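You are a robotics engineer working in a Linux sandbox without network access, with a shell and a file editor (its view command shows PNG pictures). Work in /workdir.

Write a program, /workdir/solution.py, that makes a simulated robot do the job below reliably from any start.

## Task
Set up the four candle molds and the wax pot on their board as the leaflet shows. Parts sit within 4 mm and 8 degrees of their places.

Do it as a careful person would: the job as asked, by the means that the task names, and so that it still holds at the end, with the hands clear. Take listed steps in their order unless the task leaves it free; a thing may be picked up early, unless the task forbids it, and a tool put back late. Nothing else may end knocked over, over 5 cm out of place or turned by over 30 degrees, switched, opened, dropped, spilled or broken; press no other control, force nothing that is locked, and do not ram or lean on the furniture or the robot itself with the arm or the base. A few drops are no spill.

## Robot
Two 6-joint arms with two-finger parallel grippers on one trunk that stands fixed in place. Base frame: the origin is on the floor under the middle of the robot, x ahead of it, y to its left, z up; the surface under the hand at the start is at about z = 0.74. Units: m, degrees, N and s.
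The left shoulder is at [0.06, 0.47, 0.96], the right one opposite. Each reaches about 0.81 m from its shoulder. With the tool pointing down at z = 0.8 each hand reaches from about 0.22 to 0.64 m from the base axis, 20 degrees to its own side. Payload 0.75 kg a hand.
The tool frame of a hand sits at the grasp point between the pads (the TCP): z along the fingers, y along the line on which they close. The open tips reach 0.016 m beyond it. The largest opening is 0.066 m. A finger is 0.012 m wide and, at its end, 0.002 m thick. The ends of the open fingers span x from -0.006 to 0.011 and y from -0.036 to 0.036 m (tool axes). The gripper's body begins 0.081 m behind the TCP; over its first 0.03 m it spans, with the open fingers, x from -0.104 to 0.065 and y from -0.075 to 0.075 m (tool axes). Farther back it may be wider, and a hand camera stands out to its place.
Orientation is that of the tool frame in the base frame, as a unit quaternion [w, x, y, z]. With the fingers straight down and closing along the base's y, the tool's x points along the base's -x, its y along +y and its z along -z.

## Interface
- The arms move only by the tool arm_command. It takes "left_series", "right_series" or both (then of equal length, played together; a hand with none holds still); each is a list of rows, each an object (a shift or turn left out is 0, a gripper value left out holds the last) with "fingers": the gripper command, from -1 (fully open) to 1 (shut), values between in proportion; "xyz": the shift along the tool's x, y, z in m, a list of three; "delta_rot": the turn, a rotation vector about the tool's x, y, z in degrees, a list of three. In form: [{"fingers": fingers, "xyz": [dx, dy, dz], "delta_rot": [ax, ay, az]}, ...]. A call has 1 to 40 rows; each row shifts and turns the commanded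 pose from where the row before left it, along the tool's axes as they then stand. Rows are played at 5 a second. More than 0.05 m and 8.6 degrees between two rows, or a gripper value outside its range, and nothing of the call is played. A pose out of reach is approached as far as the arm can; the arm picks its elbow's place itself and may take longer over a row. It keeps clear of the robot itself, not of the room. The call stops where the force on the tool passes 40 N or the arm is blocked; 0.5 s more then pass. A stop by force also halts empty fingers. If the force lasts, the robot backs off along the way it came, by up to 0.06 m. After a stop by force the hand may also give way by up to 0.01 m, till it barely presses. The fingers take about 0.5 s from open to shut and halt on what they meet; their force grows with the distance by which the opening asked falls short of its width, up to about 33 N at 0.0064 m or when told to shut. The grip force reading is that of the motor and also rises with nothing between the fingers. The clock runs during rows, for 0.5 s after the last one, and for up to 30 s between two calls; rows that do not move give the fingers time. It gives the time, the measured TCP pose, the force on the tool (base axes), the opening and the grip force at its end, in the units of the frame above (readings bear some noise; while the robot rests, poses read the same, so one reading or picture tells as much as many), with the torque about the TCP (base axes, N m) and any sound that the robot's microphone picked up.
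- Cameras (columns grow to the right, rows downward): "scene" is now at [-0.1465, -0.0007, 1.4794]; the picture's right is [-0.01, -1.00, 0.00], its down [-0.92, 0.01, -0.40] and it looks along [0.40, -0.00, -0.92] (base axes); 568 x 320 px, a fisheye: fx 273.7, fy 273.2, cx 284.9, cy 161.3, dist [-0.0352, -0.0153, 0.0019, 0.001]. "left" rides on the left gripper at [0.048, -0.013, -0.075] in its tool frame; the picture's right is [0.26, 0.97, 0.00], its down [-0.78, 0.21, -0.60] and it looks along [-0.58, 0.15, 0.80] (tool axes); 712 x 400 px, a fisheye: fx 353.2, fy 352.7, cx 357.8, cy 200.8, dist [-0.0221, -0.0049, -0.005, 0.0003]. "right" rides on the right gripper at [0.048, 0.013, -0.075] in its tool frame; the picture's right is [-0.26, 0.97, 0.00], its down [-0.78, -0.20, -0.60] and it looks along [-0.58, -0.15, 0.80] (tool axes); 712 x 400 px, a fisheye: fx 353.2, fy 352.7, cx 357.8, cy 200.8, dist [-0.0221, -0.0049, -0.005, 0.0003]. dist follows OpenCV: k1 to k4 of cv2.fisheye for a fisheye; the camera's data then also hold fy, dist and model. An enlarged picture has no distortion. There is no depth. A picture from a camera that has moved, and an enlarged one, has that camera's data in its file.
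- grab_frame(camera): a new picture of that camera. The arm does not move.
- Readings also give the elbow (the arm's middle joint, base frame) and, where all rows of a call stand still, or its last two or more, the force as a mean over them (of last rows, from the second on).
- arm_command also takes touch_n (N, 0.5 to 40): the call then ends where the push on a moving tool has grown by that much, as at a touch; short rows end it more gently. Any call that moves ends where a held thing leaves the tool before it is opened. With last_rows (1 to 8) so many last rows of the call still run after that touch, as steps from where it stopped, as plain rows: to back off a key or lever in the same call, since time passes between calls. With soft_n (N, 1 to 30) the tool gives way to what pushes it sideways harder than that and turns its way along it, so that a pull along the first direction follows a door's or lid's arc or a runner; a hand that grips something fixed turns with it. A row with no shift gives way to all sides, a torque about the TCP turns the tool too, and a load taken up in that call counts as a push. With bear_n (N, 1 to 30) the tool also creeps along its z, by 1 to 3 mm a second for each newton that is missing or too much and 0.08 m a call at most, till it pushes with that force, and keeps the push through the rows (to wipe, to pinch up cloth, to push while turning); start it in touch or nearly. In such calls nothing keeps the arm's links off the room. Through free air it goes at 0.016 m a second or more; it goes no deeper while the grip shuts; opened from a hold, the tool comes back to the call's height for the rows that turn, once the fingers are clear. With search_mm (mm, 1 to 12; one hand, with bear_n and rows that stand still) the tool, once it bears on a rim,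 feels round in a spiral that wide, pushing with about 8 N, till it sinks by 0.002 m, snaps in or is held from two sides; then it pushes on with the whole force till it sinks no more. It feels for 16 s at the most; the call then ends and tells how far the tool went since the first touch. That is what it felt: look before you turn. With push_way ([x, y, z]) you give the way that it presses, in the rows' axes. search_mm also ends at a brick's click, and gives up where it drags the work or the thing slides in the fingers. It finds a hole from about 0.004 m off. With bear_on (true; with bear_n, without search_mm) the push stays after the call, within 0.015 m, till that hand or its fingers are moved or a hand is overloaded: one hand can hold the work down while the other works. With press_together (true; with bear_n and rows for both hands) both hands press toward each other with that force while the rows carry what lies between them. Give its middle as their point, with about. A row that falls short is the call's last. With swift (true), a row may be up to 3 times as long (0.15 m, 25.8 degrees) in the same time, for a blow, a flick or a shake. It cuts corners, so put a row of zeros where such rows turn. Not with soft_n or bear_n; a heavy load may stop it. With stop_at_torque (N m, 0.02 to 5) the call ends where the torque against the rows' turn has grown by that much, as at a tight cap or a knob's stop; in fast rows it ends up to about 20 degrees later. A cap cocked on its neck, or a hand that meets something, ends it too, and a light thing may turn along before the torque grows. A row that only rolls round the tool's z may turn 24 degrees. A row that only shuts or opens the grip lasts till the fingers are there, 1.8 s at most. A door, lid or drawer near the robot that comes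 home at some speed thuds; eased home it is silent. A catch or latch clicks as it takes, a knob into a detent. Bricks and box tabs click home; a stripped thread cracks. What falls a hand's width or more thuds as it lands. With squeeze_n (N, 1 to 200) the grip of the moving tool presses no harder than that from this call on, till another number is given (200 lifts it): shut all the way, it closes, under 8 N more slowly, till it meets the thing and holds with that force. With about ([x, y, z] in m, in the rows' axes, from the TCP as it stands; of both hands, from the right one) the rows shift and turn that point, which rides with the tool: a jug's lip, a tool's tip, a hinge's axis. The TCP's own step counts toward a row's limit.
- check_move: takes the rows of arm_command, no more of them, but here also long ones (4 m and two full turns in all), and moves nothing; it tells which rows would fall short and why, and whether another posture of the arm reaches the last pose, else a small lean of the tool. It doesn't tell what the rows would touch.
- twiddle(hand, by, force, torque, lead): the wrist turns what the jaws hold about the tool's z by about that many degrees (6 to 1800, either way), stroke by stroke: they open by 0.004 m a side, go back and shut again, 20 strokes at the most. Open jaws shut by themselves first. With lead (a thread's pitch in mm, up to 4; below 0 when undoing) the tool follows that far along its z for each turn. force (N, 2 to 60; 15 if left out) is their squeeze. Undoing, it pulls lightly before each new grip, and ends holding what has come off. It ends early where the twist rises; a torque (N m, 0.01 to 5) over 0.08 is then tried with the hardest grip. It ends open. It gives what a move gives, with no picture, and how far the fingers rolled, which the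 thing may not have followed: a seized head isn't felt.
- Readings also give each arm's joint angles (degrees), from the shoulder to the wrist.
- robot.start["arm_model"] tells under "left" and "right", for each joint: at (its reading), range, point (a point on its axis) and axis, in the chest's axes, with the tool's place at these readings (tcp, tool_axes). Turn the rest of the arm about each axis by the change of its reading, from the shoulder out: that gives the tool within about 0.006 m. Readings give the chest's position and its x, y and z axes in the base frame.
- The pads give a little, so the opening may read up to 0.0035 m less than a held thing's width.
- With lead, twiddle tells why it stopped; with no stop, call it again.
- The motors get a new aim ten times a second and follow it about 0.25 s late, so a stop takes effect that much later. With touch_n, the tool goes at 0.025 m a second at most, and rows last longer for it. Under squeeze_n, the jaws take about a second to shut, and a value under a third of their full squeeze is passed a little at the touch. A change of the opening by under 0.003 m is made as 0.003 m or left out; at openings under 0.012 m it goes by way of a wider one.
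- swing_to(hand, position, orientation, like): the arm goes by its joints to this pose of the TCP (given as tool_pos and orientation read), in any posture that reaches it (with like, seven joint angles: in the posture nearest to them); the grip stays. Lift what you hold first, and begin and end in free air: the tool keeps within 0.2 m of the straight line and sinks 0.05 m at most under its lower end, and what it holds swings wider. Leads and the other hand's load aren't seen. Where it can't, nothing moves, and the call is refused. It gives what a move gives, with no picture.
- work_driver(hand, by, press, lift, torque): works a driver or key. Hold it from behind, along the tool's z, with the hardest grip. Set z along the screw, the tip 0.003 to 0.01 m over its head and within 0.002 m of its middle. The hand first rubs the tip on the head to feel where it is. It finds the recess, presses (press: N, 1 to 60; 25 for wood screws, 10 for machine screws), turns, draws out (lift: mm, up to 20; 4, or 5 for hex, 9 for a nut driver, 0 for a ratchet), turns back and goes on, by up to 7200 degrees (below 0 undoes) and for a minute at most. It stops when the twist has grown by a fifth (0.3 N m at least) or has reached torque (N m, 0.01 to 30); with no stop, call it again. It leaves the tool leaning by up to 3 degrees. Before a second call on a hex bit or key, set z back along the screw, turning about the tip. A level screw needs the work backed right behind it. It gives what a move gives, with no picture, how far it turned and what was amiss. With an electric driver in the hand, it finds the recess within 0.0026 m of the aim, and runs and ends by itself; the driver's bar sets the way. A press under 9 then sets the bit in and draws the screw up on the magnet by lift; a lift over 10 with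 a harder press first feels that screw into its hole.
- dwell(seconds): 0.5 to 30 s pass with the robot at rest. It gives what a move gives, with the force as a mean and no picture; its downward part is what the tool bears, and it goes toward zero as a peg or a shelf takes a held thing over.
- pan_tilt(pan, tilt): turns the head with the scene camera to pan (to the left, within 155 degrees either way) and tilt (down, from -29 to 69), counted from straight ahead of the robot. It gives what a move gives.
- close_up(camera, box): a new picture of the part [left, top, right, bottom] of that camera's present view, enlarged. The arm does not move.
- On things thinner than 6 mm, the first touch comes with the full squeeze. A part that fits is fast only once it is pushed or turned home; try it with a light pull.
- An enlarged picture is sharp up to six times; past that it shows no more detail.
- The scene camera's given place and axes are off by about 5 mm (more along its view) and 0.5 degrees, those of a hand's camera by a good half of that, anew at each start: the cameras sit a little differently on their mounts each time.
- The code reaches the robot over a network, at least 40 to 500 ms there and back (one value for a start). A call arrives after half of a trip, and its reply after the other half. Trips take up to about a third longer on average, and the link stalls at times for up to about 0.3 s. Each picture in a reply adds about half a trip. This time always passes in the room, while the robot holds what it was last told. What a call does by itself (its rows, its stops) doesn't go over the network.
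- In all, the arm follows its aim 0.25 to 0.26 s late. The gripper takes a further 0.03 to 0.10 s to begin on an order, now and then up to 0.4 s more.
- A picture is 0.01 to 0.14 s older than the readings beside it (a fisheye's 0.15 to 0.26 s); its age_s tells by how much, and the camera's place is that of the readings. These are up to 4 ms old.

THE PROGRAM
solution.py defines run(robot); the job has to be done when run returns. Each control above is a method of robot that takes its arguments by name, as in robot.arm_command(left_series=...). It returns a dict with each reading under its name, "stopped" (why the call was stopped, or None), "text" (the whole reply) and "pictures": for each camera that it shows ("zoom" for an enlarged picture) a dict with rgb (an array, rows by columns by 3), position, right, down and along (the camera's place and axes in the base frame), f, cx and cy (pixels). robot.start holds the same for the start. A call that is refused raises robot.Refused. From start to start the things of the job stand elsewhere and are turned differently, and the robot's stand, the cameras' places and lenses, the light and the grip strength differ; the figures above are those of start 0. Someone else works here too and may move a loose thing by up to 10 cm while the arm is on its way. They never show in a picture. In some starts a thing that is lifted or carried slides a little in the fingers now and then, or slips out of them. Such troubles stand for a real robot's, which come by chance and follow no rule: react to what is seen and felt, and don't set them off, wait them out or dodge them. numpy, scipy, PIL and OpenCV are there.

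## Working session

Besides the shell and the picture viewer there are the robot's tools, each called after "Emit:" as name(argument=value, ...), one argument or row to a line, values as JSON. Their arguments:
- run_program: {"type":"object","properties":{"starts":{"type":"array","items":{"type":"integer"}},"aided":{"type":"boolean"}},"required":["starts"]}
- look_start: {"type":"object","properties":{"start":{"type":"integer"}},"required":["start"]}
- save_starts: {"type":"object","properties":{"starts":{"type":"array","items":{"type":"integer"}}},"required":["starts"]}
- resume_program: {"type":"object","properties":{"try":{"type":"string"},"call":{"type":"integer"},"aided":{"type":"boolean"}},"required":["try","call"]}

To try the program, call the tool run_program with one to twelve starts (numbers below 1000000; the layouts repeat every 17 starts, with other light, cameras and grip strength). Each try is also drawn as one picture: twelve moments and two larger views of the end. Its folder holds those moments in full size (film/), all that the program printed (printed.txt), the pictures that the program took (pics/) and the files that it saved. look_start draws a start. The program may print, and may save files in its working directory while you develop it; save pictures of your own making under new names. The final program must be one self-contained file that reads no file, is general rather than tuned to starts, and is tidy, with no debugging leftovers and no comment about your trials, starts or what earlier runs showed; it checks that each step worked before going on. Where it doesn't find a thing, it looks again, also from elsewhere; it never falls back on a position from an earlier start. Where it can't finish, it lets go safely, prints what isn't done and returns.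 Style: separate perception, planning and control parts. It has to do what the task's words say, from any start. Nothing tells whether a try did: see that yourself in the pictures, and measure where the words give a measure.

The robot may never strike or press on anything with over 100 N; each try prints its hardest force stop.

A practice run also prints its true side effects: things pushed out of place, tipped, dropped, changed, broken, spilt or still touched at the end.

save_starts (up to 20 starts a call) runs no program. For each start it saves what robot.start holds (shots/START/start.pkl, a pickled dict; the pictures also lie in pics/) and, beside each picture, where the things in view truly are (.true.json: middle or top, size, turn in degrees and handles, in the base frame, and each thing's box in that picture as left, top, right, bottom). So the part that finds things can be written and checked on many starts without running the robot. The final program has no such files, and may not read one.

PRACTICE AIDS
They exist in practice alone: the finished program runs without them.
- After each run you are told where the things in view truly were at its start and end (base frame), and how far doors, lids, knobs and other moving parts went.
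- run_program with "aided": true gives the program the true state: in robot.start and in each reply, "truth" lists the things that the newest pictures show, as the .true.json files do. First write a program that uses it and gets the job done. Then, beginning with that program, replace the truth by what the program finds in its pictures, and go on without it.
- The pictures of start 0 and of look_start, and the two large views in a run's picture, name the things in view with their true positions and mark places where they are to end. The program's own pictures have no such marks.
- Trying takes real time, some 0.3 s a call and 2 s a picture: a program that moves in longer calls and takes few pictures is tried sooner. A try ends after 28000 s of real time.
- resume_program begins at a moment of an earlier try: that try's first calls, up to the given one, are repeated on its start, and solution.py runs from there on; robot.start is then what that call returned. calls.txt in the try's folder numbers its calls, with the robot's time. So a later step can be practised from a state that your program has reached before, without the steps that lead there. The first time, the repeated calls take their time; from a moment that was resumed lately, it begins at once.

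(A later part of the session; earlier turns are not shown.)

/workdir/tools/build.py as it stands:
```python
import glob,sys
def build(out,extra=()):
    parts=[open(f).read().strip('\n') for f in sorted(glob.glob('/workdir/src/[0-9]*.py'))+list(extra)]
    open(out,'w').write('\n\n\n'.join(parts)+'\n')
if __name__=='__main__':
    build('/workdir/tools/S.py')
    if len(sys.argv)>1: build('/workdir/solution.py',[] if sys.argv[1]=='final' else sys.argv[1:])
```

```bash
cd /workdir; cat src/30_view.py
```

```text
# ======================================================================================================================
# Perception: pictures, and fitting models to them
# ======================================================================================================================

FAINT = 3.0 ** 2
CLEARLY_BETTER = 0.12


class View:
    """An enlarged picture, which has no distortion."""

    def __init__(self, picture, camera):
        self.camera = camera
        self.rgb = cv2.GaussianBlur(picture["rgb"].astype(np.float32), (0, 0), 0.9)
        self.size = np.array(self.rgb.shape[1::-1])
        self.focal, self.centre = float(picture["f"]), np.array([picture["cx"], picture["cy"]], np.float32)
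        self.white = white_of(picture["rgb"])
        self.masks, self.fields = {}, {}

    def project(self, points):
        return points[..., :2] / np.maximum(points[..., 2:], 1e-4) * self.focal + self.centre

    def normals(self, points, tangents):
        """Unit normals in the picture of edges that are given in the camera's frame."""
        along = tangents[..., :2] * points[..., 2:] - points[..., :2] * tangents[..., 2:]
        return unit(np.stack([along[..., 1], -along[..., 0]], axis=-1))

    def contains(self, points, border=4):
        pixels = self.project(points)
        return (points[..., 2] > 0.01) & ((pixels > border) & (pixels < self.size - 1 - border)).all(axis=-1)

    def mask(self, colour):
        """Which pixels have one of the COLOURS."""
        if colour not in self.masks:
            if "hsv" not in self.masks:
                self.masks["hsv"] = cv2.split(cv2.cvtColor(self.rgb / self.white / 255, cv2.COLOR_RGB2HSV))
            hue, saturation, value = self.masks["hsv"]
            hues, saturations = COLOURS[colour]
            self.masks[colour] = (((hue - hues[0]) % 360 <= hues[1] - hues[0]) & (value > 0.06)
                                  & (saturation >= saturations[0]) & (saturation <= saturations[1])).astype(np.uint8)
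        return self.masks[colour]

    def near(self, colour):
        """1 on and just beside pixels of the colour, else 0."""
        if colour is None:
            return np.ones(self.rgb.shape[:2], np.float32)
        return cv2.dilate(self.mask(colour), np.ones((7, 7), np.uint8)).astype(np.float32)

    def edge_field(self, colour, blur):
        """Edge directions as doubled angles, weighted by contrast and blurred; at half the picture's size."""
        blur = max(0.6, round(blur) / 2)
        if (colour, blur) not in self.fields:
            small = cv2.resize(self.rgb, None, fx=0.5, fy=0.5, interpolation=cv2.INTER_AREA)
            dx, dy = (cv2.Sobel(small, cv2.CV_32F, *order) / 8 for order in ((1, 0), (0, 1)))
            xx, yy, xy = (dx * dx).sum(axis=2), (dy * dy).sum(axis=2), (dx * dy).sum(axis=2)
            weight = self.near(colour)[::2, ::2] / (xx + yy + FAINT + 12 * np.median(xx + yy)) * max(1.0, blur)
            self.fields = {(colour, blur): cv2.GaussianBlur(np.dstack([xx - yy, 2 * xy]) * weight[..., None], (0, 0), blur)}
        return self.fields[colour, blur]

    def agreement(self, points, tangents, poses, colour, blur):
        """How well the picture's edges agree with a thing's, for each of many poses of it."""
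        every, edge_field, scores = len(points) // 150 + 1, self.edge_field(colour, blur), []
        points, tangents = (np.c_[array, np.full(len(array), last)][::every].T.astype(np.float32)
                            for array, last in ((points, 1), (tangents, 0)))
        lens = np.c_[np.diag([self.focal / 2, self.focal / 2, 0])[:, :2], np.r_[(self.centre - 0.5) / 2, 1]]
        projection = lens @ inverse(self.camera.pose)[:3]
        for chunk in np.array_split(poses, len(poses) // 300 + 1):
            rows = np.ascontiguousarray((projection @ chunk).transpose(1, 0, 2), np.float32).reshape(-1, 4)
            (x, y, depth), (dx, dy, dz) = ((rows @ array).reshape(3, len(chunk), -1) for array in (points, tangents))
            depth = np.maximum(depth, 1e-4)
            x, y = x / depth, y / depth
            dx, dy = dx - x * dz, dy - y * dz
            found = cv2.remap(edge_field, x, y, cv2.INTER_LINEAR)
            xx, yy = dx * dx, dy * dy
            matches = (found[..., 0] * (yy - xx) - found[..., 1] * 2 * dx * dy) / (xx + yy + 1e-6)
            scores.append(np.clip(matches, -0.2, 0.8).mean(axis=1))
        return np.concatenate(scores)

    def edges_across(self, pixels, normals, reach, colour):
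        """Offsets and weights of the strongest edges on lines of the given reach through the pixels."""
        offsets = np.arange(-reach - 2, reach + 3)
        lines = pixels[:, None] + offsets[None, :, None] * normals[:, None]
        sideways = (normals[:, ::-1] * (1, -1))[:, None]
        profile = np.mean([sample(self.rgb, lines + k * sideways) for k in (-2.5, 0, 2.5)], axis=0)
        slope = np.linalg.norm(profile[:, 2:] - profile[:, :-2], axis=2) / 2
        before, here, after = slope[:, :-2], slope[:, 1:-1], slope[:, 2:]
        strength = np.where((here > before) & (here >= after) & (here > 1.3), here, 0)
        strength = strength * sample(self.near(colour), lines[:, 2:-2])
        exact = offsets[2:-2] + np.clip(0.5 * (before - after) / np.minimum(before - 2 * here + after, -1e-6), -1, 1)
        best = np.argsort(-strength, axis=1)[:, :5]
        strength = np.take_along_axis(strength, best, axis=1)
        return np.take_along_axis(exact, best, axis=1), strength / (strength + 4.0)


def camera_pose(picture):
    axes = Rotation.from_matrix(np.column_stack([picture["right"], picture["down"], picture["along"]]))
    return pose(picture["position"], axes.as_matrix())


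def sample(image, pixels):
    return cv2.remap(image, pixels.astype(np.float32), None, cv2.INTER_LINEAR, borderMode=cv2.BORDER_REPLICATE)


def white_of(rgb):
    """The colour cast of a picture, from its greyish pixels."""
    pixels = rgb[::4, ::4].reshape(-1, 3).astype(np.float32) + 1
    grey = pixels[(pixels.min(axis=1) > 0.8 * pixels.max(axis=1)) & (pixels.min(axis=1) > 70)]
    return np.median(grey / grey.mean(axis=1, keepdims=True), axis=0) if len(grey) > 200 else np.ones(3, np.float32)


class Lens:
    """The fisheye of one camera, for choosing the part of its view to enlarge."""

    def __init__(self, picture):
        self.matrix = np.array([[picture["f"], 0, picture["cx"]], [0, picture["fy"], picture["cy"]], [0, 0, 1]], float)
        self.distortion, self.size = np.array(picture["dist"], float), np.array(picture["rgb"].shape[1::-1])

    def project(self, points):
        flat = points[:, :2] / np.maximum(points[:, 2:], 0.01)
        return cv2.fisheye.distortPoints(flat[None], self.matrix, self.distortion)[0]

    def contains(self, points):
        pixels = self.project(points)
        return ((pixels > 5) & (pixels < self.size - 5)).all(axis=1)

    def box_round(self, points, margin):
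        """A square within the picture round points in the camera's frame, with a margin in pixels."""
        pixels = np.clip(self.project(points), 0, self.size)
        side = int(np.clip(np.ptp(pixels, axis=0).max() + 2 * margin, self.size[0] / 5, self.size[1]))
        left, top = np.clip((pixels.min(axis=0) + pixels.max(axis=0) - side) / 2, 0, self.size - side).astype(int)
        return [int(left), int(top), int(left) + side, int(top) + side]


class Body:
    """A camera or a thing. If it has a base, it keeps its local pose on that as the base moves."""

    def __init__(self, local, shape=None, base=None):
        self.local, self.shape, self.base = local, shape, base

    @property
    def pose(self):
        return self.base.pose @ self.local if self.base else self.local

    @pose.setter
    def pose(self, where):
        self.local = inverse(self.base.pose) @ where if self.base else where

    def put_on(self, base):
        where, self.base = self.pose, base
        self.pose = where


class Doubt:
    """How far a body may be from its present pose: standard deviations along and about the axes of a pivot."""

    def __init__(self, body, pivot, deviations):
        self.hinge, self.pivot, self.deviations = inverse(body.pose) @ pivot, pivot, deviations

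    def rows(self, body):
        """Weighted equations that draw the body back to where it was."""
        return (step_transfer(self.hinge) / self.deviations[:, None],
                step_between(body.pose @ self.hinge, self.pivot) / self.deviations)


def sliding(thing, shift, turn, tilt=0.05):
    """The doubt about a thing that may have slid by millimetres, and turned or tilted by degrees, where it stands."""
    return Doubt(thing, pose(thing.pose[:3, 3]), spread((shift, shift, 0.2), (tilt, tilt, turn)))


class Sighting:
    """The edges of one thing in one picture."""

    def __init__(self, view, thing, blockers=()):
        self.view, self.camera, self.thing, self.blockers = view, view.camera, thing, blockers
        self.pick_edges()

    def relative(self):
        return inverse(self.camera.pose) @ self.thing.pose

    def pick_edges(self, most=420):
        """Takes the model's edge points that should be visible, spread evenly over their length in the picture."""
        relative = self.relative()
        points, tangents = self.thing.shape.edges(inverse(relative)[:3, 3])
        seen = carry(relative, points)
        lengths = np.linalg.norm(np.cross(seen, tangents @ relative[:3, :3].T), axis=1) / (seen ** 2).sum(axis=1)
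        keep = np.flatnonzero(self.view.contains(seen))
        for other in self.blockers:
            if other is not self.thing and len(keep):
                into_other = inverse(other.pose)
                there = carry(into_other @ self.thing.pose, points[keep])
                keep = keep[~other.shape.hides(carry(into_other, self.camera.pose[:3, 3]), there, 0.6 * MM)]
        self.in_sight = lengths[keep].sum() / (lengths.sum() + 1e-9)
        if len(keep):
            spacing = max(np.percentile(lengths[keep], 70), lengths[keep].sum() / most)
            keep = keep[np.diff(np.cumsum(lengths[keep]) // spacing, prepend=-1) > 0]
        self.points, self.tangents = points[keep], tangents[keep]

    def scale(self):
        """Pixels to the metre at the thing."""
        return self.view.focal / np.median(carry(self.relative(), self.points)[:, 2])

    def find(self, pivot, *plays):
        """Moves the thing, within its play along and about the pivot's axes, to where it is seen; gives the support.

        Each further play is a wider one, which counts only if it explains the picture clearly better.
        """
        start, best = self.thing.pose, (-1.0, None)
        for play in plays:
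            if best[0] + CLEARLY_BETTER < 1:
                self.thing.pose = start
                doubt = Doubt(self.thing, pivot, play / 2.5 + spread(0.05, 0.02))
                self.pick_edges()
                self.thing.pose = sweep([self], pivot, play) @ start
                fit([self], {self.thing: doubt})
                if (support := self.support()) > best[0] + CLEARLY_BETTER:
                    best = support, self.thing.pose
        support, self.thing.pose = best
        return support

    def agreement(self, poses, blur):
        return self.view.agreement(self.points, self.tangents, poses, self.thing.shape.colour, blur)

    def measure(self, reach):
        """Looks for edges within reach (in pixels) of where the model's edges fall."""
        relative = self.relative()
        seen = carry(relative, self.points)
        self.pixels = self.view.project(seen)
        self.normals = self.view.normals(seen, self.tangents @ relative[:3, :3].T)
        self.offsets, self.weights = self.view.edges_across(self.pixels, self.normals, reach, self.thing.shape.colour)

    def misfit(self, tolerance):
        """For each model point the way to its likeliest edge, in pixels, and how far that match is trusted."""
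        moved = ((self.view.project(carry(self.relative(), self.points)) - self.pixels) * self.normals).sum(axis=1)
        gaps = self.offsets - moved[:, None]
        trust = self.weights / (1 + (gaps / tolerance) ** 2) ** 2
        best = trust.argmax(axis=1)[:, None]
        return np.take_along_axis(gaps, best, axis=1)[:, 0], np.take_along_axis(trust, best, axis=1)[:, 0]

    def slopes(self):
        """How the edges move, in pixels, with a step of the camera and with a step of the thing."""
        relative = self.relative()
        seen = carry(relative, self.points)
        pull = np.c_[self.normals, -(self.normals * seen[:, :2]).sum(axis=1) / seen[:, 2]] * self.view.focal
        pull /= seen[:, 2:]
        local = pull @ relative[:3, :3]
        return -np.c_[pull, np.cross(seen, pull)], np.c_[local, np.cross(self.points, local)]

    def support(self):
        """The share of the model's visible edge points that lie on an edge of the picture."""
        self.pick_edges()
        if len(self.points) < 12:
            return 0.0
        self.measure(4)
        limit = max(1.2, 0.3 * MM * self.scale())
        return float(((np.abs(self.offsets) < limit) & (self.weights > 0.3)).any(axis=1).mean())

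    def merit(self):
        """How surely the thing is there, from 0 to 1. It counts against it where it is hidden."""
        support = self.support()
        return (support + self.agreement(self.thing.pose[None], 1)[0]) / 2 * (1 + self.in_sight) / 2 if support else 0.0


def sweep(sightings, pivot, play, finest=0.5 * MM, tries=8000):
    """The motion of a thing, within its play along and about the pivot's axes, that best matches its sightings.

    A coarse grid of motions is tried, then ever finer ones round the best few; a small motion wins a tie.
    """
    sightings = [sighting for sighting in sightings if len(sighting.points) >= 12]
    if not sightings:
        return np.eye(4)
    at_pivot = inverse(pivot) @ sightings[0].thing.pose
    points = carry(at_pivot, sightings[0].points)
    levers = np.r_[1, 1, 1, [np.linalg.norm(np.delete(points, axis, axis=1), axis=1).mean() + MM for axis in range(3)]]
    stride = finest
    while np.prod(2 * np.round(play * levers / stride) + 1) > tries:
        stride *= 1.1
    steps = grid(play, stride / levers)
    while True:
        poses = pivot @ poses_of(steps) @ at_pivot
        scores = np.mean([sighting.agreement(poses, stride * sighting.scale()) for sighting in sightings], axis=0)
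        scores -= 0.03 * ((steps / (play + 1e-9)) ** 2).sum(axis=1)
        if stride <= finest:
            return poses[scores.argmax()] @ inverse(sightings[0].thing.pose)
        best = peaks(steps * levers / stride, scores, 1.5, 14)
        stride *= 0.6
        steps = (steps[best, None] + grid(np.minimum(play, stride / levers), stride / levers)).reshape(-1, 6)


def fit(sightings, doubts, reaches=(1 * MM, 0.6 * MM, 0.35 * MM)):
    """Moves the doubted bodies so that the models' edges meet those in the pictures; gives each one's covariance."""
    place = {body: slice(6 * i, 6 * i + 6) for i, body in enumerate(doubts)}
    for reach in reaches:
        for sighting in sightings:
            sighting.pick_edges()
        pixels = {sighting: max(1.5, reach * sighting.scale()) for sighting in sightings if len(sighting.points) >= 6}
        for sighting in pixels:
            sighting.measure(int(1.5 * pixels[sighting]) + 2)
        for tightness in (1.0, 0.8, 0.65, 0.5):
            rows, gaps = [], []
            for body, doubt in doubts.items():
                rows.append(np.zeros((6, 6 * len(doubts))))
                rows[-1][:, place[body]], gap = doubt.rows(body)
                gaps.append(gap)
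            for sighting in pixels:
                gap, trust = sighting.misfit(max(1.0, tightness * pixels[sighting]))
                weight = np.sqrt(trust * min(1.0, 60 / len(gap))) / max(1.5, 0.4 * MM * sighting.scale())
                rows.append(np.zeros((len(gap), 6 * len(doubts))))
                gaps.append(gap * weight)
                for body, slope in zip((sighting.camera, sighting.thing), sighting.slopes()):
                    if body in place:
                        rows[-1][:, place[body]] = slope * weight[:, None]
            rows = np.vstack(rows)
            covariance = np.linalg.inv(rows.T @ rows)
            step = covariance @ rows.T @ np.concatenate(gaps)
            for body in doubts:
                body.pose = nudged(body.pose, step[place[body]])
    return {body: covariance[place[body], place[body]] for body in doubts}


def step_transfer(relative):
    """Turns a small step of a frame into the step of another frame that rides on it at the relative pose."""
    back = relative[:3, :3].T
    lever = np.cross(relative[:3, 3], np.eye(3))
    return np.block([[back, back @ lever], [np.zeros((3, 3)), back]])


def grid(ranges, strides):
    """All points on a grid within the ranges on both sides of zero."""
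    axes = [np.arange(-count, count + 1) * stride for count, stride in zip(np.round(ranges / strides), strides)]
    return np.stack(np.meshgrid(*axes, indexing="ij"), axis=-1).reshape(-1, len(axes))


def poses_of(steps):
    poses = np.tile(np.eye(4), (len(steps), 1, 1))
    poses[:, :3, :3], poses[:, :3, 3] = Rotation.from_rotvec(steps[:, 3:]).as_matrix(), steps[:, :3]
    return poses


def peaks(points, scores, radius, count):
    """The indices of the points with the best scores, no two of them within the radius."""
    order, best = np.argsort(-scores)[:5000], []
    while len(order) and len(best) < count:
        best.append(order[0])
        order = order[np.linalg.norm(points[order] - points[order[0]], axis=1) > radius]
    return best
```

```bash
cd /workdir/tools; cat ed.py; cat ov.py; cat rp.py | head -60; python3 build.py dbg.py; ls -la ../solution.py
```

```text
def sub(p,a,b,new):
    p='/workdir/'+p;s=open(p).read();i=s.index(a);j=s.index(b,i) if b else len(s);open(p,'w').write(s[:i]+new+s[j:])
def rep(p,a,b,n=1):
    p='/workdir/'+p;s=open(p).read();assert s.count(a)==n or n==0 and a in s,(a,s.count(a));open(p,'w').write(s.replace(a,b))
V,SE,EY,PL,CO,JO,KI,MO,SH,GE,KN=['src/%s.py'%n for n in '30_view 31_search 32_eyes 50_plan 60_control 70_job 22_kinds 21_models 20_shape 10_geometry 40_kin'.split()];DB='tools/dbg.py'
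import sys,glob,cv2,numpy as np
from lg import sheet
# ov.py run cols width n1 n2 ...  (prefix r for raw picture)
d=glob.glob('/workdir/runs/%s*'%sys.argv[1])[0];ims=[]
for a in sys.argv[4:]:
    if a[0]=='r': im=(255*(cv2.imread(glob.glob(d+'/pics/%03d_*.png'%int(a[1:]))[0])/255.)**0.7).astype(np.uint8)
    else: im=cv2.imread(glob.glob(d+'/ov/%04d_*.jpg'%int(a))[0])
    ims.append(im[:,:,::-1])
sheet(ims,'/workdir/view/a.png',int(sys.argv[2]),int(sys.argv[3]),sys.argv[4:])
import sys,glob,pickle,json,os,types
sys.path.insert(0,'/workdir/tools')
import build;build.build('/workdir/tools/SD.py',['/workdir/tools/dbg.py'])
from SD import *
import SD
from lg import sheet
class Run:
    Refused=RuntimeError
    def __init__(s,name):
        s.d=glob.glob('/workdir/runs/%s*'%name)[0];s.log=pickle.load(open(s.d+'/calls.pkl','rb'))
        s.pics=sorted(glob.glob(s.d+'/pics/*_zoom.png'));s.zi={};k=0
        for i,(n,a,e) in enumerate(s.log):
            if n=='close_up': s.zi[i]=k;k+=1
        s.i=0
    def reply(s,i):
        n,a,e=s.log[i];e=dict(e);e['pictures']={c:dict(p) for c,p in e['pictures'].items()}
        for c,p in e['pictures'].items():
            p['rgb']=(cv2.imdecode(p['png'],1) if p.get('png') is not None else cv2.imread(s.pics[s.zi[i]] if c=='zoom' else s.d+'/pics/000_%s.png'%c))[:,:,::-1].copy()
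        return e
    def __getattr__(s,name):
        if name.startswith('_') or name=='start': raise AttributeError(name)
        def f(**a):
            assert s.log[s.i][0]==name,(s.i,s.log[s.i][0],name);s.i+=1;return s.reply(s.i-1)
        return f
    def state(s,n):
        f=glob.glob(s.d+'/snap/%04d_*.pkl'%n);f=[x for x in f if 'fill' not in x][0]
        J,a,k=thaw(open(f,'rb').read(),s);s.i=n-1;DBG.job=J;DBG.n=n-1;DBG.out=sys.stdout;DBG.snap=False
        for m,_,e in s.log[:n]:
            if e.get('truth'):
                DBG.last=e['truth'];true_board()
        return J,os.path.basename(f)[5:-4],a,k
    def redo(s,n):
        J,name,a,k=s.state(n);os.chdir('/workdir/tools')
        try: getattr(J.eyes,name)(*a,**k)
        except Trouble as e: print('   trouble',e)
        return J
-rw-r--r-- 1 agent agent 119901 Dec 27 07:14 ../solution.py
```

Emit:
run_program(
  starts=[36,40,49,38],
  aided=true,
)

```text
start 36: the program ran to its end; ended at 1196 s after 539 calls; force stops 0; side effects: none; picture: runs/029_start36/film.png
truly, at the start (base frame, m): mold board middle [0.44, 0.1, 0.757], turned -90.0 degrees; floor seal middle [0.345, 0.08, 0.748], turned 91.0 degrees; side panel middle [0.498, 0.536, 0.794], turned 7.0 degrees; side panel middle [0.503, 0.494, 0.794], turned 7.0 degrees; side panel middle [0.508, 0.452, 0.794], turned 7.0 degrees; side panel middle [0.513, 0.411, 0.794], turned 7.0 degrees; clamp collar middle [0.337, 0.298, 0.752], turned -88.0 degrees; long bridge middle [0.547, 0.286, 0.749], turned -55.0 degrees; long wick pin middle [0.343, 0.406, 0.801], turned -71.0 degrees; votive mold middle [0.447, -0.142, 0.765], turned -102.0 degrees; short wick pin middle [0.268, -0.014, 0.78], turned 155.0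 degrees; wick bar middle [0.359, -0.287, 0.749], turned 53.0 degrees; votive mold middle [0.329, -0.395, 0.765], turned -23.0 degrees; short wick pin middle [0.326, 0.211, 0.78], turned -177.0 degrees; wick bar middle [0.298, -0.143, 0.749], turned 66.0 degrees; votive mold middle [0.343, -0.03, 0.765], turned -77.0 degrees
truly, at the end (base frame, m): mold board middle [0.44, 0.1, 0.757], turned -90.0 degrees; floor seal middle [0.44, 0.251, 0.776], turned 90.0 degrees; side panel middle [0.413, 0.25, 0.798], turned -90.0 degrees; side panel middle [0.441, 0.278, 0.798], turned 0.0 degrees; side panel middle [0.468, 0.25, 0.798], turned -90.0 degrees; side panel middle [0.441, 0.223, 0.798], turned 0.0 degrees; clamp collar middle [0.44, 0.25, 0.85], turned -180.0 degrees; long bridge middle [0.439, 0.251, 0.857], turned 90.0 degrees; long wick pin middle [0.44, 0.25, 0.831], turned 119.0 degrees; votive mold middle [0.441, 0.095, 0.773], turned 17.0 degrees; short wick pin middle [0.442, 0.095, 0.792], turned -175.0 degrees; wick bar middle [0.441, 0.026, 0.803], turned -180.0 degrees; votive mold middle [0.441, 0.025, 0.773], turned 128.0 degrees; short wick pin middle [0.44, 0.162, 0.792], turned 20.0 degrees; wick bar middle [0.44, 0.163, 0.803], turned 0.0 degrees; votive mold middle [0.441, 0.162, 0.773], turned 43.0 degrees
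Placed a floor seal.
Placed a wide panel.
Placed a wide panel.
Placed a narrow panel.
Placed a narrow panel.
Placed a collar.
Placed a bridge.
Placed a long wick pin.
Placed a votive mold.
Placed a votive mold.
Placed a votive mold.
Placed a short wick pin.
Placed a short wick pin.
Placed a short wick pin.
Placed a wick bar.
Placed a wick bar.
Placed a wick bar.
Placed a wax pot.
All parts are in place.
placed 18 calls 539 t 1195.7 cpu 138

start 40: the program ran to its end; ended at 1542 s after 665 calls; force stops 0; side effects: none; picture: runs/029_start40/film.png
truly, at the start (base frame, m): mold board middle [0.54, 0.1, 0.757], turned -90.0 degrees; floor seal middle [0.378, 0.125, 0.748], turned -76.0 degrees; side panel middle [0.597, 0.51, 0.794], turned 3.0 degrees; side panel middle [0.599, 0.468, 0.794], turned 3.0 degrees; side panel middle [0.601, 0.426, 0.794], turned 3.0 degrees; side panel middle [0.604, 0.384, 0.794], turned 3.0 degrees; clamp collar middle [0.389, 0.431, 0.752], turned 90.0 degrees; long bridge middle [0.403, 0.585, 0.749], turned 25.0 degrees; long wick pin middle [0.479, 0.396, 0.801], turned -101.0 degrees; votive mold middle [0.653, -0.299, 0.765], turned 163.0 degrees; short wick pin middle [0.414, -0.064, 0.78], turned -65.0 degrees; wick bar middle [0.504, -0.174, 0.749], turned 46.0 degrees; votive mold middle [0.366, -0.195, 0.765], turned 169.0 degrees; short wick pin middle [0.653, 0.108, 0.78], turned 6.0 degrees; wick bar middle [0.592, -0.245, 0.749], turned -109.0 degrees; votive mold middle [0.518, -0.402, 0.765], turned -89.0 degrees
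truly, at the end (base frame, m): mold board middle [0.54, 0.1, 0.757], turned -90.0 degrees; floor seal middle [0.541, 0.25, 0.776], turned -90.0 degrees; side panel middle [0.513, 0.25, 0.798], turned -90.0 degrees; side panel middle [0.541, 0.277, 0.798], turned 0.0 degrees; side panel middle [0.568, 0.25, 0.798], turned -90.0 degrees; side panel middle [0.541, 0.223, 0.798], turned 0.0 degrees; clamp collar middle [0.54, 0.25, 0.85], turned 180.0 degrees; long bridge middle [0.54, 0.25, 0.857], turned -90.0 degrees; long wick pin middle [0.541, 0.25, 0.831], turned -120.0 degrees; votive mold middle [0.541, 0.093, 0.773], turned -152.0 degrees; short wick pin middle [0.54, 0.027, 0.792], turned -51.0 degrees; wick bar middle [0.542, 0.161, 0.803], turned 0.0 degrees; votive mold middle [0.541, 0.161, 0.773], turned -72.0 degrees; short wick pin middle [0.541, 0.093, 0.792], turned 36.0 degrees; wick bar middle [0.54, 0.027, 0.803], turned -180.0 degrees; votive mold middle [0.539, 0.027, 0.773], turned -137.0 degrees
Placed a floor seal.
Placed a wide panel.
Placed a wide panel.
Placed a narrow panel.
Placed a narrow panel.
Placed a collar.
Setback: the bridge doesn't sit in its place.
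Setback: the bridge doesn't sit in its place.
Placed a bridge.
Placed a long wick pin.
Placed a votive mold.
Placed a votive mold.
Placed a votive mold.
Placed a short wick pin.
Placed a short wick pin.
Placed a short wick pin.
Setback: the wick bar isn't where it was.
Placed a wick bar.
Placed a wick bar.
Placed a wick bar.
Placed a wax pot.
All parts are in place.
placed 18 calls 665 t 1541.5 cpu 333

start 49: the program ran to its end; ended at 1254 s after 543 calls; force stops 0; side effects: none; picture: runs/029_start49/film.png
truly, at the start (base frame, m): mold board middle [0.533, 0.114, 0.757], turned -90.0 degrees; floor seal middle [0.431, 0.183, 0.748], turned 146.0 degrees; side panel middle [0.522, 0.514, 0.794], turned 3.0 degrees; side panel middle [0.525, 0.472, 0.794], turned 3.0 degrees; side panel middle [0.527, 0.43, 0.794], turned 3.0 degrees; side panel middle [0.529, 0.388, 0.794], turned 3.0 degrees; clamp collar middle [0.488, 0.616, 0.752], turned -110.0 degrees; long bridge middle [0.746, 0.375, 0.749], turned -156.0 degrees; long wick pin middle [0.395, 0.44, 0.801], turned -79.0 degrees; votive mold middle [0.407, -0.35, 0.765], turned 7.0 degrees; short wick pin middle [0.45, -0.137, 0.78], turned 107.0 degrees; wick bar middle [0.577, -0.211, 0.749], turned -87.0 degrees; votive mold middle [0.552, -0.285, 0.765], turned 177.0 degrees; short wick pin middle [0.431, 0.364, 0.78], turned -96.0 degrees; wick bar middle [0.632, -0.054, 0.749], turned -48.0 degrees; votive mold middle [0.574, -0.137, 0.765], turned -3.0 degrees
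truly, at the end (base frame, m): mold board middle [0.534, 0.114, 0.757], turned -90.0 degrees; floor seal middle [0.534, 0.265, 0.776], turned -180.0 degrees; side panel middle [0.507, 0.264, 0.798], turned -90.0 degrees; side panel middle [0.534, 0.292, 0.798], turned 0.0 degrees; side panel middle [0.561, 0.264, 0.798], turned -90.0 degrees; side panel middle [0.534, 0.237, 0.798], turned 0.0 degrees; clamp collar middle [0.534, 0.264, 0.85], turned -180.0 degrees; long bridge middle [0.535, 0.264, 0.857], turned 90.0 degrees; long wick pin middle [0.535, 0.263, 0.831], turned -136.0 degrees; votive mold middle [0.533, 0.04, 0.773], turned -54.0 degrees; short wick pin middle [0.534, 0.041, 0.792], turned -10.0 degrees; wick bar middle [0.533, 0.04, 0.803], turned 180.0 degrees; votive mold middle [0.533, 0.108, 0.773], turned -138.0 degrees; short wick pin middle [0.533, 0.177, 0.792], turned -6.0 degrees; wick bar middle [0.632, -0.054, 0.749], turned -48.0 degrees; votive mold middle [0.534, 0.176, 0.773], turned 118.0 degrees
Placed a floor seal.
Placed a wide panel.
Placed a wide panel.
Placed a narrow panel.
Placed a narrow panel.
Placed a collar.
Placed a bridge.
Placed a long wick pin.
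Placed a votive mold.
Placed a votive mold.
Placed a votive mold.
Placed a short wick pin.
Placed a short wick pin.
Placed a short wick pin.
Placed a wick bar.
Placed a wick bar.
Setback: no wick bar is to be seen that a hand can bring to its place.
Setback: no wick bar is to be seen that a hand can bring to its place.
Setback: no wick bar is to be seen that a hand can bring to its place.
Setback: no wick bar is to be seen that a hand can bring to its place.
Setback: no wick bar is to be seen that a hand can bring to its place.
Setback: no wick bar is to be seen that a hand can bring to its place.
Setback: no wick bar is to be seen that a hand can bring to its place.
Setback: no wick bar is to be seen that a hand can bring to its place.
Giving up: too many setbacks.
Not in place: 1 x wick bar, 1 x wax pot
placed 16 calls 543 t 1253.9 cpu 162

start 38: the program ran to its end; ended at 2146 s after 822 calls; force stops 0; side effects: none; picture: runs/029_start38/film.png
truly, at the start (base frame, m): mold board middle [0.604, -0.043, 0.757], turned 81.0 degrees; floor seal middle [0.458, -0.079, 0.748], turned -9.0 degrees; side panel middle [0.571, 0.384, 0.794], turned 4.0 degrees; side panel middle [0.574, 0.342, 0.794], turned 4.0 degrees; side panel middle [0.577, 0.3, 0.794], turned 4.0 degrees; side panel middle [0.58, 0.258, 0.794], turned 4.0 degrees; clamp collar middle [0.456, 0.149, 0.752], turned -99.0 degrees; long bridge middle [0.468, 0.347, 0.749], turned -150.0 degrees; long wick pin middle [0.397, 0.425, 0.801], turned -113.0 degrees; votive mold middle [0.542, -0.42, 0.765], turned 162.0 degrees; short wick pin middle [0.378, 0.163, 0.78], turned 24.0 degrees; wick bar middle [0.48, -0.364, 0.749], turned -103.0 degrees; votive mold middle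 [0.44, -0.215, 0.765], turned -64.0 degrees; short wick pin middle [0.478, 0.038, 0.78], turned -163.0 degrees; wick bar middle [0.407, -0.142, 0.749], turned 2.0 degrees; votive mold middle [0.517, -0.513, 0.765], turned 55.0 degrees
truly, at the end (base frame, m): mold board middle [0.604, -0.043, 0.757], turned 81.0 degrees; floor seal middle [0.581, -0.191, 0.776], turned -99.0 degrees; side panel middle [0.554, -0.187, 0.798], turned 81.0 degrees; side panel middle [0.585, -0.164, 0.798], turned 171.0 degrees; side panel middle [0.608, -0.195, 0.798], turned -99.0 degrees; side panel middle [0.577, -0.218, 0.798], turned 171.0 degrees; clamp collar middle [0.581, -0.191, 0.85], turned 171.0 degrees; long bridge middle [0.581, -0.191, 0.857], turned -99.0 degrees; long wick pin middle [0.582, -0.191, 0.831], turned 6.0 degrees; votive mold middle [0.604, -0.037, 0.773], turned 96.0 degrees; short wick pin middle [0.615, 0.031, 0.792], turned -89.0 degrees; wick bar middle [0.594, -0.103, 0.803], turned -9.0 degrees; votive mold middle [0.615, 0.03, 0.773], turned -41.0 degrees; short wick pin middle [0.595, -0.103, 0.792], turned 97.0 degrees; wick bar middle [0.615, 0.031, 0.803], turned -8.0 degrees; votive mold middle [0.594, -0.104, 0.773], turned -95.0 degrees
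Placed a floor seal.
Placed a wide panel.
Placed a wide panel.
Placed a narrow panel.
Placed a narrow panel.
Placed a collar.
Placed a bridge.
Placed a long wick pin.
Setback: stopped in row 10 (right hand): the held thing left the tool; the commanded pose is now the measured one.
Placed a votive mold.
Placed a votive mold.
Placed a votive mold.
Placed a short wick pin.
Placed a short wick pin.
Placed a short wick pin.
Setback: the wick bar isn't where it was.
Placed a wick bar.
Placed a wick bar.
Placed a wick bar.
Setback: the left arm doesn't reach there.
Placed a wax pot.
All parts are in place.
placed 18 calls 822 t 2146.1 cpu 272
```

```bash
cd /workdir/tools; python3 st.py 029; grep -n "fill bridge" -A45 ../runs/029_start40/trace.txt | cut -c1-200 | head -90
```

```text
029_start36 470:wick bar(38.0)#2
    low: ISb=0.00@224 WAb=0.08@213 WA.collar=0.43@190 FIr=0.51@59
029_start38 65:floor seal(6.0)#2; 81:wide panel hand_over; 127:wide panel hand_over; 140:wide panel hand_over; 153:wide panel hand_over; 198:narrow panel dh[-3.  -0.3 -0.3][-0.2  1.3  0.2]; 198:narrow panel hand_over; 257:narrow panel hand_over; 321:collar set_down; 367:bridge set_down; 403:long wick pin dh[ 0.1  0.  -2.5][ 0.  -0.8  0. ]; 403:long wick pin hand_over; 454:votive mold Setback: stopped in row 10 (right hand): the held thing left the tool.; 466:FALLEN votive mold 0.81 moved (0.5 -47.5 -42.6) lean 0 ERR (1.2 -0.3 0.5) yaw 0.0 tilt 0.1/0 10.9s; 506:votive mold dh[-0.3 -0.2  5.7][-0.2  0.8 -0. ]; 634:wick bar Setback: the wick bar isn't where it was.; 649:wick bar set_down; 685:wick bar(38.0)#2; 706:wick bar dh[-0.6  0.  -3.7][-0.   3.5 -0.2]; 761:wax pot set_down; 781:wax pot dh[-6.2 -3.4 -3.5][-2.8  5.  -0.1]; 781:wax pot Setback: the left arm doesn't reach there.; 788:wax pot set_down
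    low: FI.wick bar=0.02@634 ISb=0.04@393 WA.narrow p=0.05@276
029_start40 230:bridge Setback: the bridge doesn't sit in its place.; 241:FALLEN bridge 0.79 moved (0.3 0.2 -1.1) lean 3 ERR (-0.0 0.1 -0.2) yaw 0.1 tilt 3.4/3 83.4s; 242:bridge Setback: the bridge doesn't sit in its place.; 252:FALLEN bridge 0.78 moved (3.1 -2.1 5.4) lean 3 ERR (0.7 1.2 3.4) yaw 0.1 tilt 3.4/3 77.0s; 274:bridge(13.0)#2; 351:votive mold set_down; 383:votive mold(20.0)#2; 486:wick bar Setback: the wick bar isn't where it was.; 502:wick bar set_down; 558:wick bar set_down; 602:wick bar set_down; 615:wick bar dh[-0.3  0.1  2.4][0.  0.6 0.2]
    low: FI.wick bar=0.01@486 WA.collar=0.52@200 WA.narrow p=0.56@176
029_start49 229:bridge(13.0)#2; 307:votive mold set_down; 353:votive mold set_down; 532:wick bar Setback: no wick bar is to be seen that a hand can bring to its place.; 536:wick bar Setback: no wick bar is to be seen that a hand can bring to its place.; 537:wick bar Setback: no wick bar is to be seen that a hand can bring to its place.; 538:wick bar Setback: no wick bar is to be seen that a hand can bring to its place.; 539:wick bar Setback: no wick bar is to be seen that a hand can bring to its place.; 540:wick bar Setback: no wick bar is to be seen that a hand can bring to its place.; 541:wick bar Setback: no wick bar is to be seen that a hand can bring to its place.; 542:wick bar Setback: no wick bar is to be seen that a hand can bring to its place.; 542:wick bar Giving up: too many setbacks.; 543:wick bar Not in place: 1 x wick bar, 1 x wax pot
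    low: WAb=0.52@172
196: 208  454.9 fill bridge (-150.0 0.0 108.0)
197- 208  454.9   take l lean5 c0.2 w16 q[-20  28 113   2  43   6]
198- 209  458.1     set_fingers 30.0 -> 29.9 g0.0 F[ 0  0 -2]
199- 211  463.8     FIND_PART l | bridge 0.80/254 @(-485.7 -137.2 -0.2)(0.0 -0.1 114.9) ERR (-0.7 -0.2 -0.2) yaw -0.1 tilt 0.1/0 0.5s 
200- 212  466.0     settle n1 off(1.2 0.3 0.6) 0.3 F[ 0 -1  0]
201- 214  469.4     settle n1 off(0.8 -0.1 -0.2) 0.2 F[ 0  0 -1]
202- 215  470.4     set_fingers 0.0 -> 14.8 g32.6 F[0 1 0]
203- 217  473.1     CHECK_LOAD l L0.97/196 dh(-0.5 0.1 0.6)(0.0 0.5 -0.1) @(-485.3 -137.4 35.0)(-0.2 0.4 114.8) ERR (-0.3 -0.3 1.0) yaw -0.2 tilt 0.4/0 0.3s 
204- 217  473.1   insert l lean5 c0.0 w16 q[ 26  41  63  -3  77 -62]
205- 219  486.4     pass_gate (13.0)
206- 220  486.4       WATCH l L0.95/194 dh(-0.0 -0.1 -0.0)(-0.2 -0.1 -0.0) @(-150.4 0.0 135.6)(-0.3 0.2 -0.0) ERR (-0.4 1.1 0.6) yaw -0.0 tilt 0.4/0 b1.00/234(-0.2 -0.4 -0.2) | collar 0.80/269 @(-150.
207- 221  488.9       settle n1 off(-0.5 0.4 -0.6) 0.3 F[-5  2 -2]
208- 222  488.9       WATCH l L0.93/195 dh(-0.0 0.0 0.0)(-0.0 0.1 0.0) @(-149.8 1.6 123.4)(0.1 0.2 0.1) ERR (0.2 0.6 0.4) yaw 0.1 tilt 0.3/1 b1.00/218(-0.4 0.6 -0.0) | collar 0.80/246 @(-149.9 1.7 98.
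209- 222  488.9       settle n0 off(-0.3 0.0 -0.6) 0.3 F[-5  2 -2]
210- 225  494.6       lower n3 to 0.0 off(2.0 -2.1 2.0) @(-147.6 3.9 110.0)(-0.3 -0.6 -0.2) F[ 3 -2  8] 
211- 226  495.6     set_fingers 30.0 -> 29.9 g0.1 F[ 0 -1  2]
212- 228  497.9   IS_SEATED l b1.00/294(0.1 0.2 -0.1) | bridge 0.80/248 @(-148.6 2.0 111.2)(3.5 0.7 -0.1) ERR (-0.0 0.1 1.2) yaw -0.1 tilt 3.5/3 0.7s False
213- 230  504.1   IS_SEATED l b0.96/253(-0.4 -0.5 0.3) | bridge 1.00/215 @(-148.4 1.8 110.9)(3.2 0.8 -0.1) ERR (0.1 -0.1 0.9) yaw -0.1 tilt 3.3/3 0.8s False
214- 230  504.1 PRINT Setback: the bridge doesn't sit in its place.
215- 230  504.1 recover 
216- 234  514.5 set_fingers 66.0 -> 65.8 g0.0 F[-1  0  0]
217- 241  537.5 FALLEN bridge 0.79 moved (0.3 0.2 -1.1) lean 3 ERR (-0.0 0.1 -0.2) yaw 0.1 tilt 3.4/3 83.4s
218: 241  537.5 fill bridge (-150.0 0.0 108.0)
219- 242  537.5   IS_SEATED r b0.99/255(0.8 -0.3 -1.6) | bridge 0.00/0 @(-150.0 0.0 108.0)(0.0 -0.0 -0.0) ERR (-2.0 -2.0 -2.0) yaw 0.0 tilt 0.0/3 0.7s False
220- 242  537.5 PRINT Setback: the bridge doesn't sit in its place.
221- 242  537.5 recover 
222- 252  597.1 FALLEN bridge 0.78 moved (3.1 -2.1 5.4) lean 3 ERR (0.7 1.2 3.4) yaw 0.1 tilt 3.4/3 77.0s
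223: 252  597.1 fill bridge (-150.0 0.0 108.0)
224- 252  597.1   take l lean3 c2.0 w16 q[ 26  41  62  -1  77 -63]
225- 253  628.3     set_fingers 30.0 -> 29.9 g0.0 F[-2  3 -2]
226- 256  638.2     FIND_PART l | bridge 0.76/267 @(-148.1 2.9 113.7)(3.6 0.6 -0.1) ERR (0.4 1.0 3.7) yaw -0.1 tilt 3.7/3 0.6s 
227- 257  640.6     settle n1 off(-0.5 -0.6 -0.7) 0.2 F[0 0 0]
228- 259  643.8     settle n1 off(0.2 0.1 -0.0) 0.1 F[ 4 -2  0]
229- 260  644.8     set_fingers 0.0 -> 14.8 g33.3 F[ 5 -2  0]
230- 262  647.5     CHECK_LOAD l L0.96/190 dh(0.2 -0.1 -0.1)(-0.1 0.0 0.0) @(-146.9 3.1 150.1)(3.6 0.7 0.0) ERR (0.7 2.2 3.1) yaw 0.0 tilt 3.6/3 0.3s 
231- 262  647.5   insert l lean0 c0.0 w16 q[ 24  39  67   2  73 -65]
232- 263  650.5     pass_gate (13.0)
233- 264  650.5       WATCH l L0.96/188 dh(0.0 -0.0 0.0)(-0.0 -0.0 -0.0) @(-150.3 0.9 130.5)(-0.3 -0.1 0.0) ERR (-0.4 0.9 0.5) yaw 0.0 tilt 0.3/1 b1.00/251(1.2 -0.0 2.6) | collar 0.78/274 @(-150.0 1.4
234- 265  653.0       settle n1 off(-0.2 -0.0 -0.2) 0.0 F[-2  1 -2]
235- 266  653.0       WATCH l L0.97/188 dh(-0.1 -0.0 0.0)(-0.0 0.1 0.0) @(-150.0 1.5 123.8)(0.1 0.0 0.0) ERR (0.0 0.5 0.8) yaw 0.0 tilt 0.1/0 b1.00/200(-0.2 -0.2 0.1) | collar 0.80/271 @(-150.0 1.3 98
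236- 266  653.0       settle n0 off(0.0 0.1 -0.2) 0.1 F[-2  1 -2]
237- 267  655.6       lower n1 to 0.0 off(2.4 -0.3 10.7) @(-149.6 3.9 118.7)(-0.1 -0.4 0.0) F[ 2 -2  4] 
238- 269  657.0       WATCH l L0.96/188 dh(-0.0 0.0 -0.1)(0.0 0.1 0.0) @(-148.6 1.6 126.1)(-0.0 -0.1 0.1) ERR (-0.6 0.6 1.1) yaw 0.1 tilt 0.1/1 b1.00/231(0.1 0.4 -0.1) | collar 0.78/286 @(-150.0 1.5 9
239- 272  662.2       settle n3 off(-0.2 -0.8 0.5) 0.3 F[ 2  0 -1]
240- 274  665.7       lower n2 to 0.0 off(1.4 -0.3 0.8) @(-149.5 3.1 108.8)(-0.2 -0.2 0.0) F[ 3 -2  4] 
241- 275  666.9     set_fingers 30.0 -> 29.9 g0.0 F[ 4 -1  0]
242- 277  669.1   IS_SEATED l b1.00/348(-1.1 0.7 -0.1) | bridge 0.69/247 @(-149.5 2.1 108.3)(-0.1 1.2 -0.2) ERR (0.5 0.2 0.3) yaw -0.2 tilt 1.2/0 0.9s True
243- 277  669.1   PRINT Placed a bridge.
244- 277  669.1 fill long wick pin (-150.0 0.0 34.0)
245- 277  669.1   take l lean0 c0.0 w14 q[  9  21 100   1  59  90]
246- 278  671.0     set_fingers 28.0 -> 26.8 g0.1 F[ 6 -3  0]
247- 280  679.8     FIND_PART l p1.00/133(0.0 -0.9 4.3) | long w 0.95/108 @(-293.6 -60.1 5.4)(-0.6 -0.4 169.2) ERR (1.8 0.5 0.9) yaw 0.0 tilt 0.7/1 0.9s 
248- 281  682.5     settle n1 off(-0.1 0.0 -0.8) 0.3 F[1 0 0]
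249- 283  685.8     settle n1 off(0.5 -0.2 1.1) 0.3 F[ 0 -1 -1]
250- 284  686.8     set_fingers 0.0 -> 12.5 g33.4 F[-2  0 -1]
251- 286  689.4     CHECK_LOAD l L0.97/97 dh(0.7 0.3 -0.1)(0.1 -0.2 -0.0) @(-295.1 -60.5 40.7)(-0.3 -0.4 169.0) ERR (0.6 1.2 0.2) yaw 0.0 tilt 0.5/1 0.3s 
252- 286  689.4   insert l lean0 c0.0 w14 q[24 38 65  1 77 85]
253- 287  696.1     pass_gate (92.0)
254- 288  696.1       WATCH l L0.96/97 dh(-0.0 -0.0 -0.0)(-0.0 0.0 0.0) @(-150.9 1.0 138.8)(0.2 0.1 150.0) ERR (-0.8 2.1 -0.7) yaw 0.0 tilt 0.2/0 b1.00/67(-0.6 -1.6 0.3) | bridge 0.77/232 @(-149.6 2.3
255- 289  698.6       settle n1 off(-0.8 0.3 0.7) 0.2 F[-3  2 -2]
256- 290  698.6       WATCH l L0.96/97 dh(-0.0 -0.1 -0.0)(-0.0 0.0 0.0) @(-149.4 1.6 129.6)(0.0 0.2 149.9) ERR (-0.4 1.7 -0.9) yaw 0.0 tilt 0.2/0 b1.00/77(0.4 0.6 0.0) | bridge 0.73/226 @(-149.5 2.3 1
257- 295  706.6       settle n5 off(-0.7 0.7 0.2) 0.1 F[ 1 -1  0]
258- 302  719.5       lower n7 to 13.0 off(-0.9 0.4 10.2) @(-150.0 1.8 44.2)(0.2 0.3 149.8) F[ 4 -2  0] 
259- 302  719.5     pass_gate (10.0)
260- 303  719.5       WATCH l b1.00/96(1.6 -0.4 -0.1) 0.1s 
261- 308  726.8       settle n5 off(-1.0 0.1 -0.0) 0.2 F[-2  1 -2]
262- 310  730.1       lower n2 to 0.0 off(1.9 -0.7 0.4) @(-149.3 1.9 34.4)(-0.2 -0.4 150.0) F[-2  1  0] 
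263- 311  731.1     set_fingers 28.0 -> 27.6 g0.2 F[ 4 -2  0]
264- 313  733.5   IS_SEATED l b1.00/77(-1.4 0.5 0.1) | long w 0.92/89 @(-149.9 0.3 34.0)(0.5 1.2 150.0) ERR (0.5 0.4 -0.5) yaw 0.0 tilt 1.2/1 0.3s True
265- 313  733.5   PRINT Placed a long wick pin.
266- 313  733.5 fill votive mold (74.0 0.0 8.0)
267- 313  733.5   take r lean30 c1.8 w45 q[  -4   38   92   34   58 -116]
268- 314  735.0     set_fingers 59.0 -> 59.0 g0.1 F[ 2 -1  2]
```

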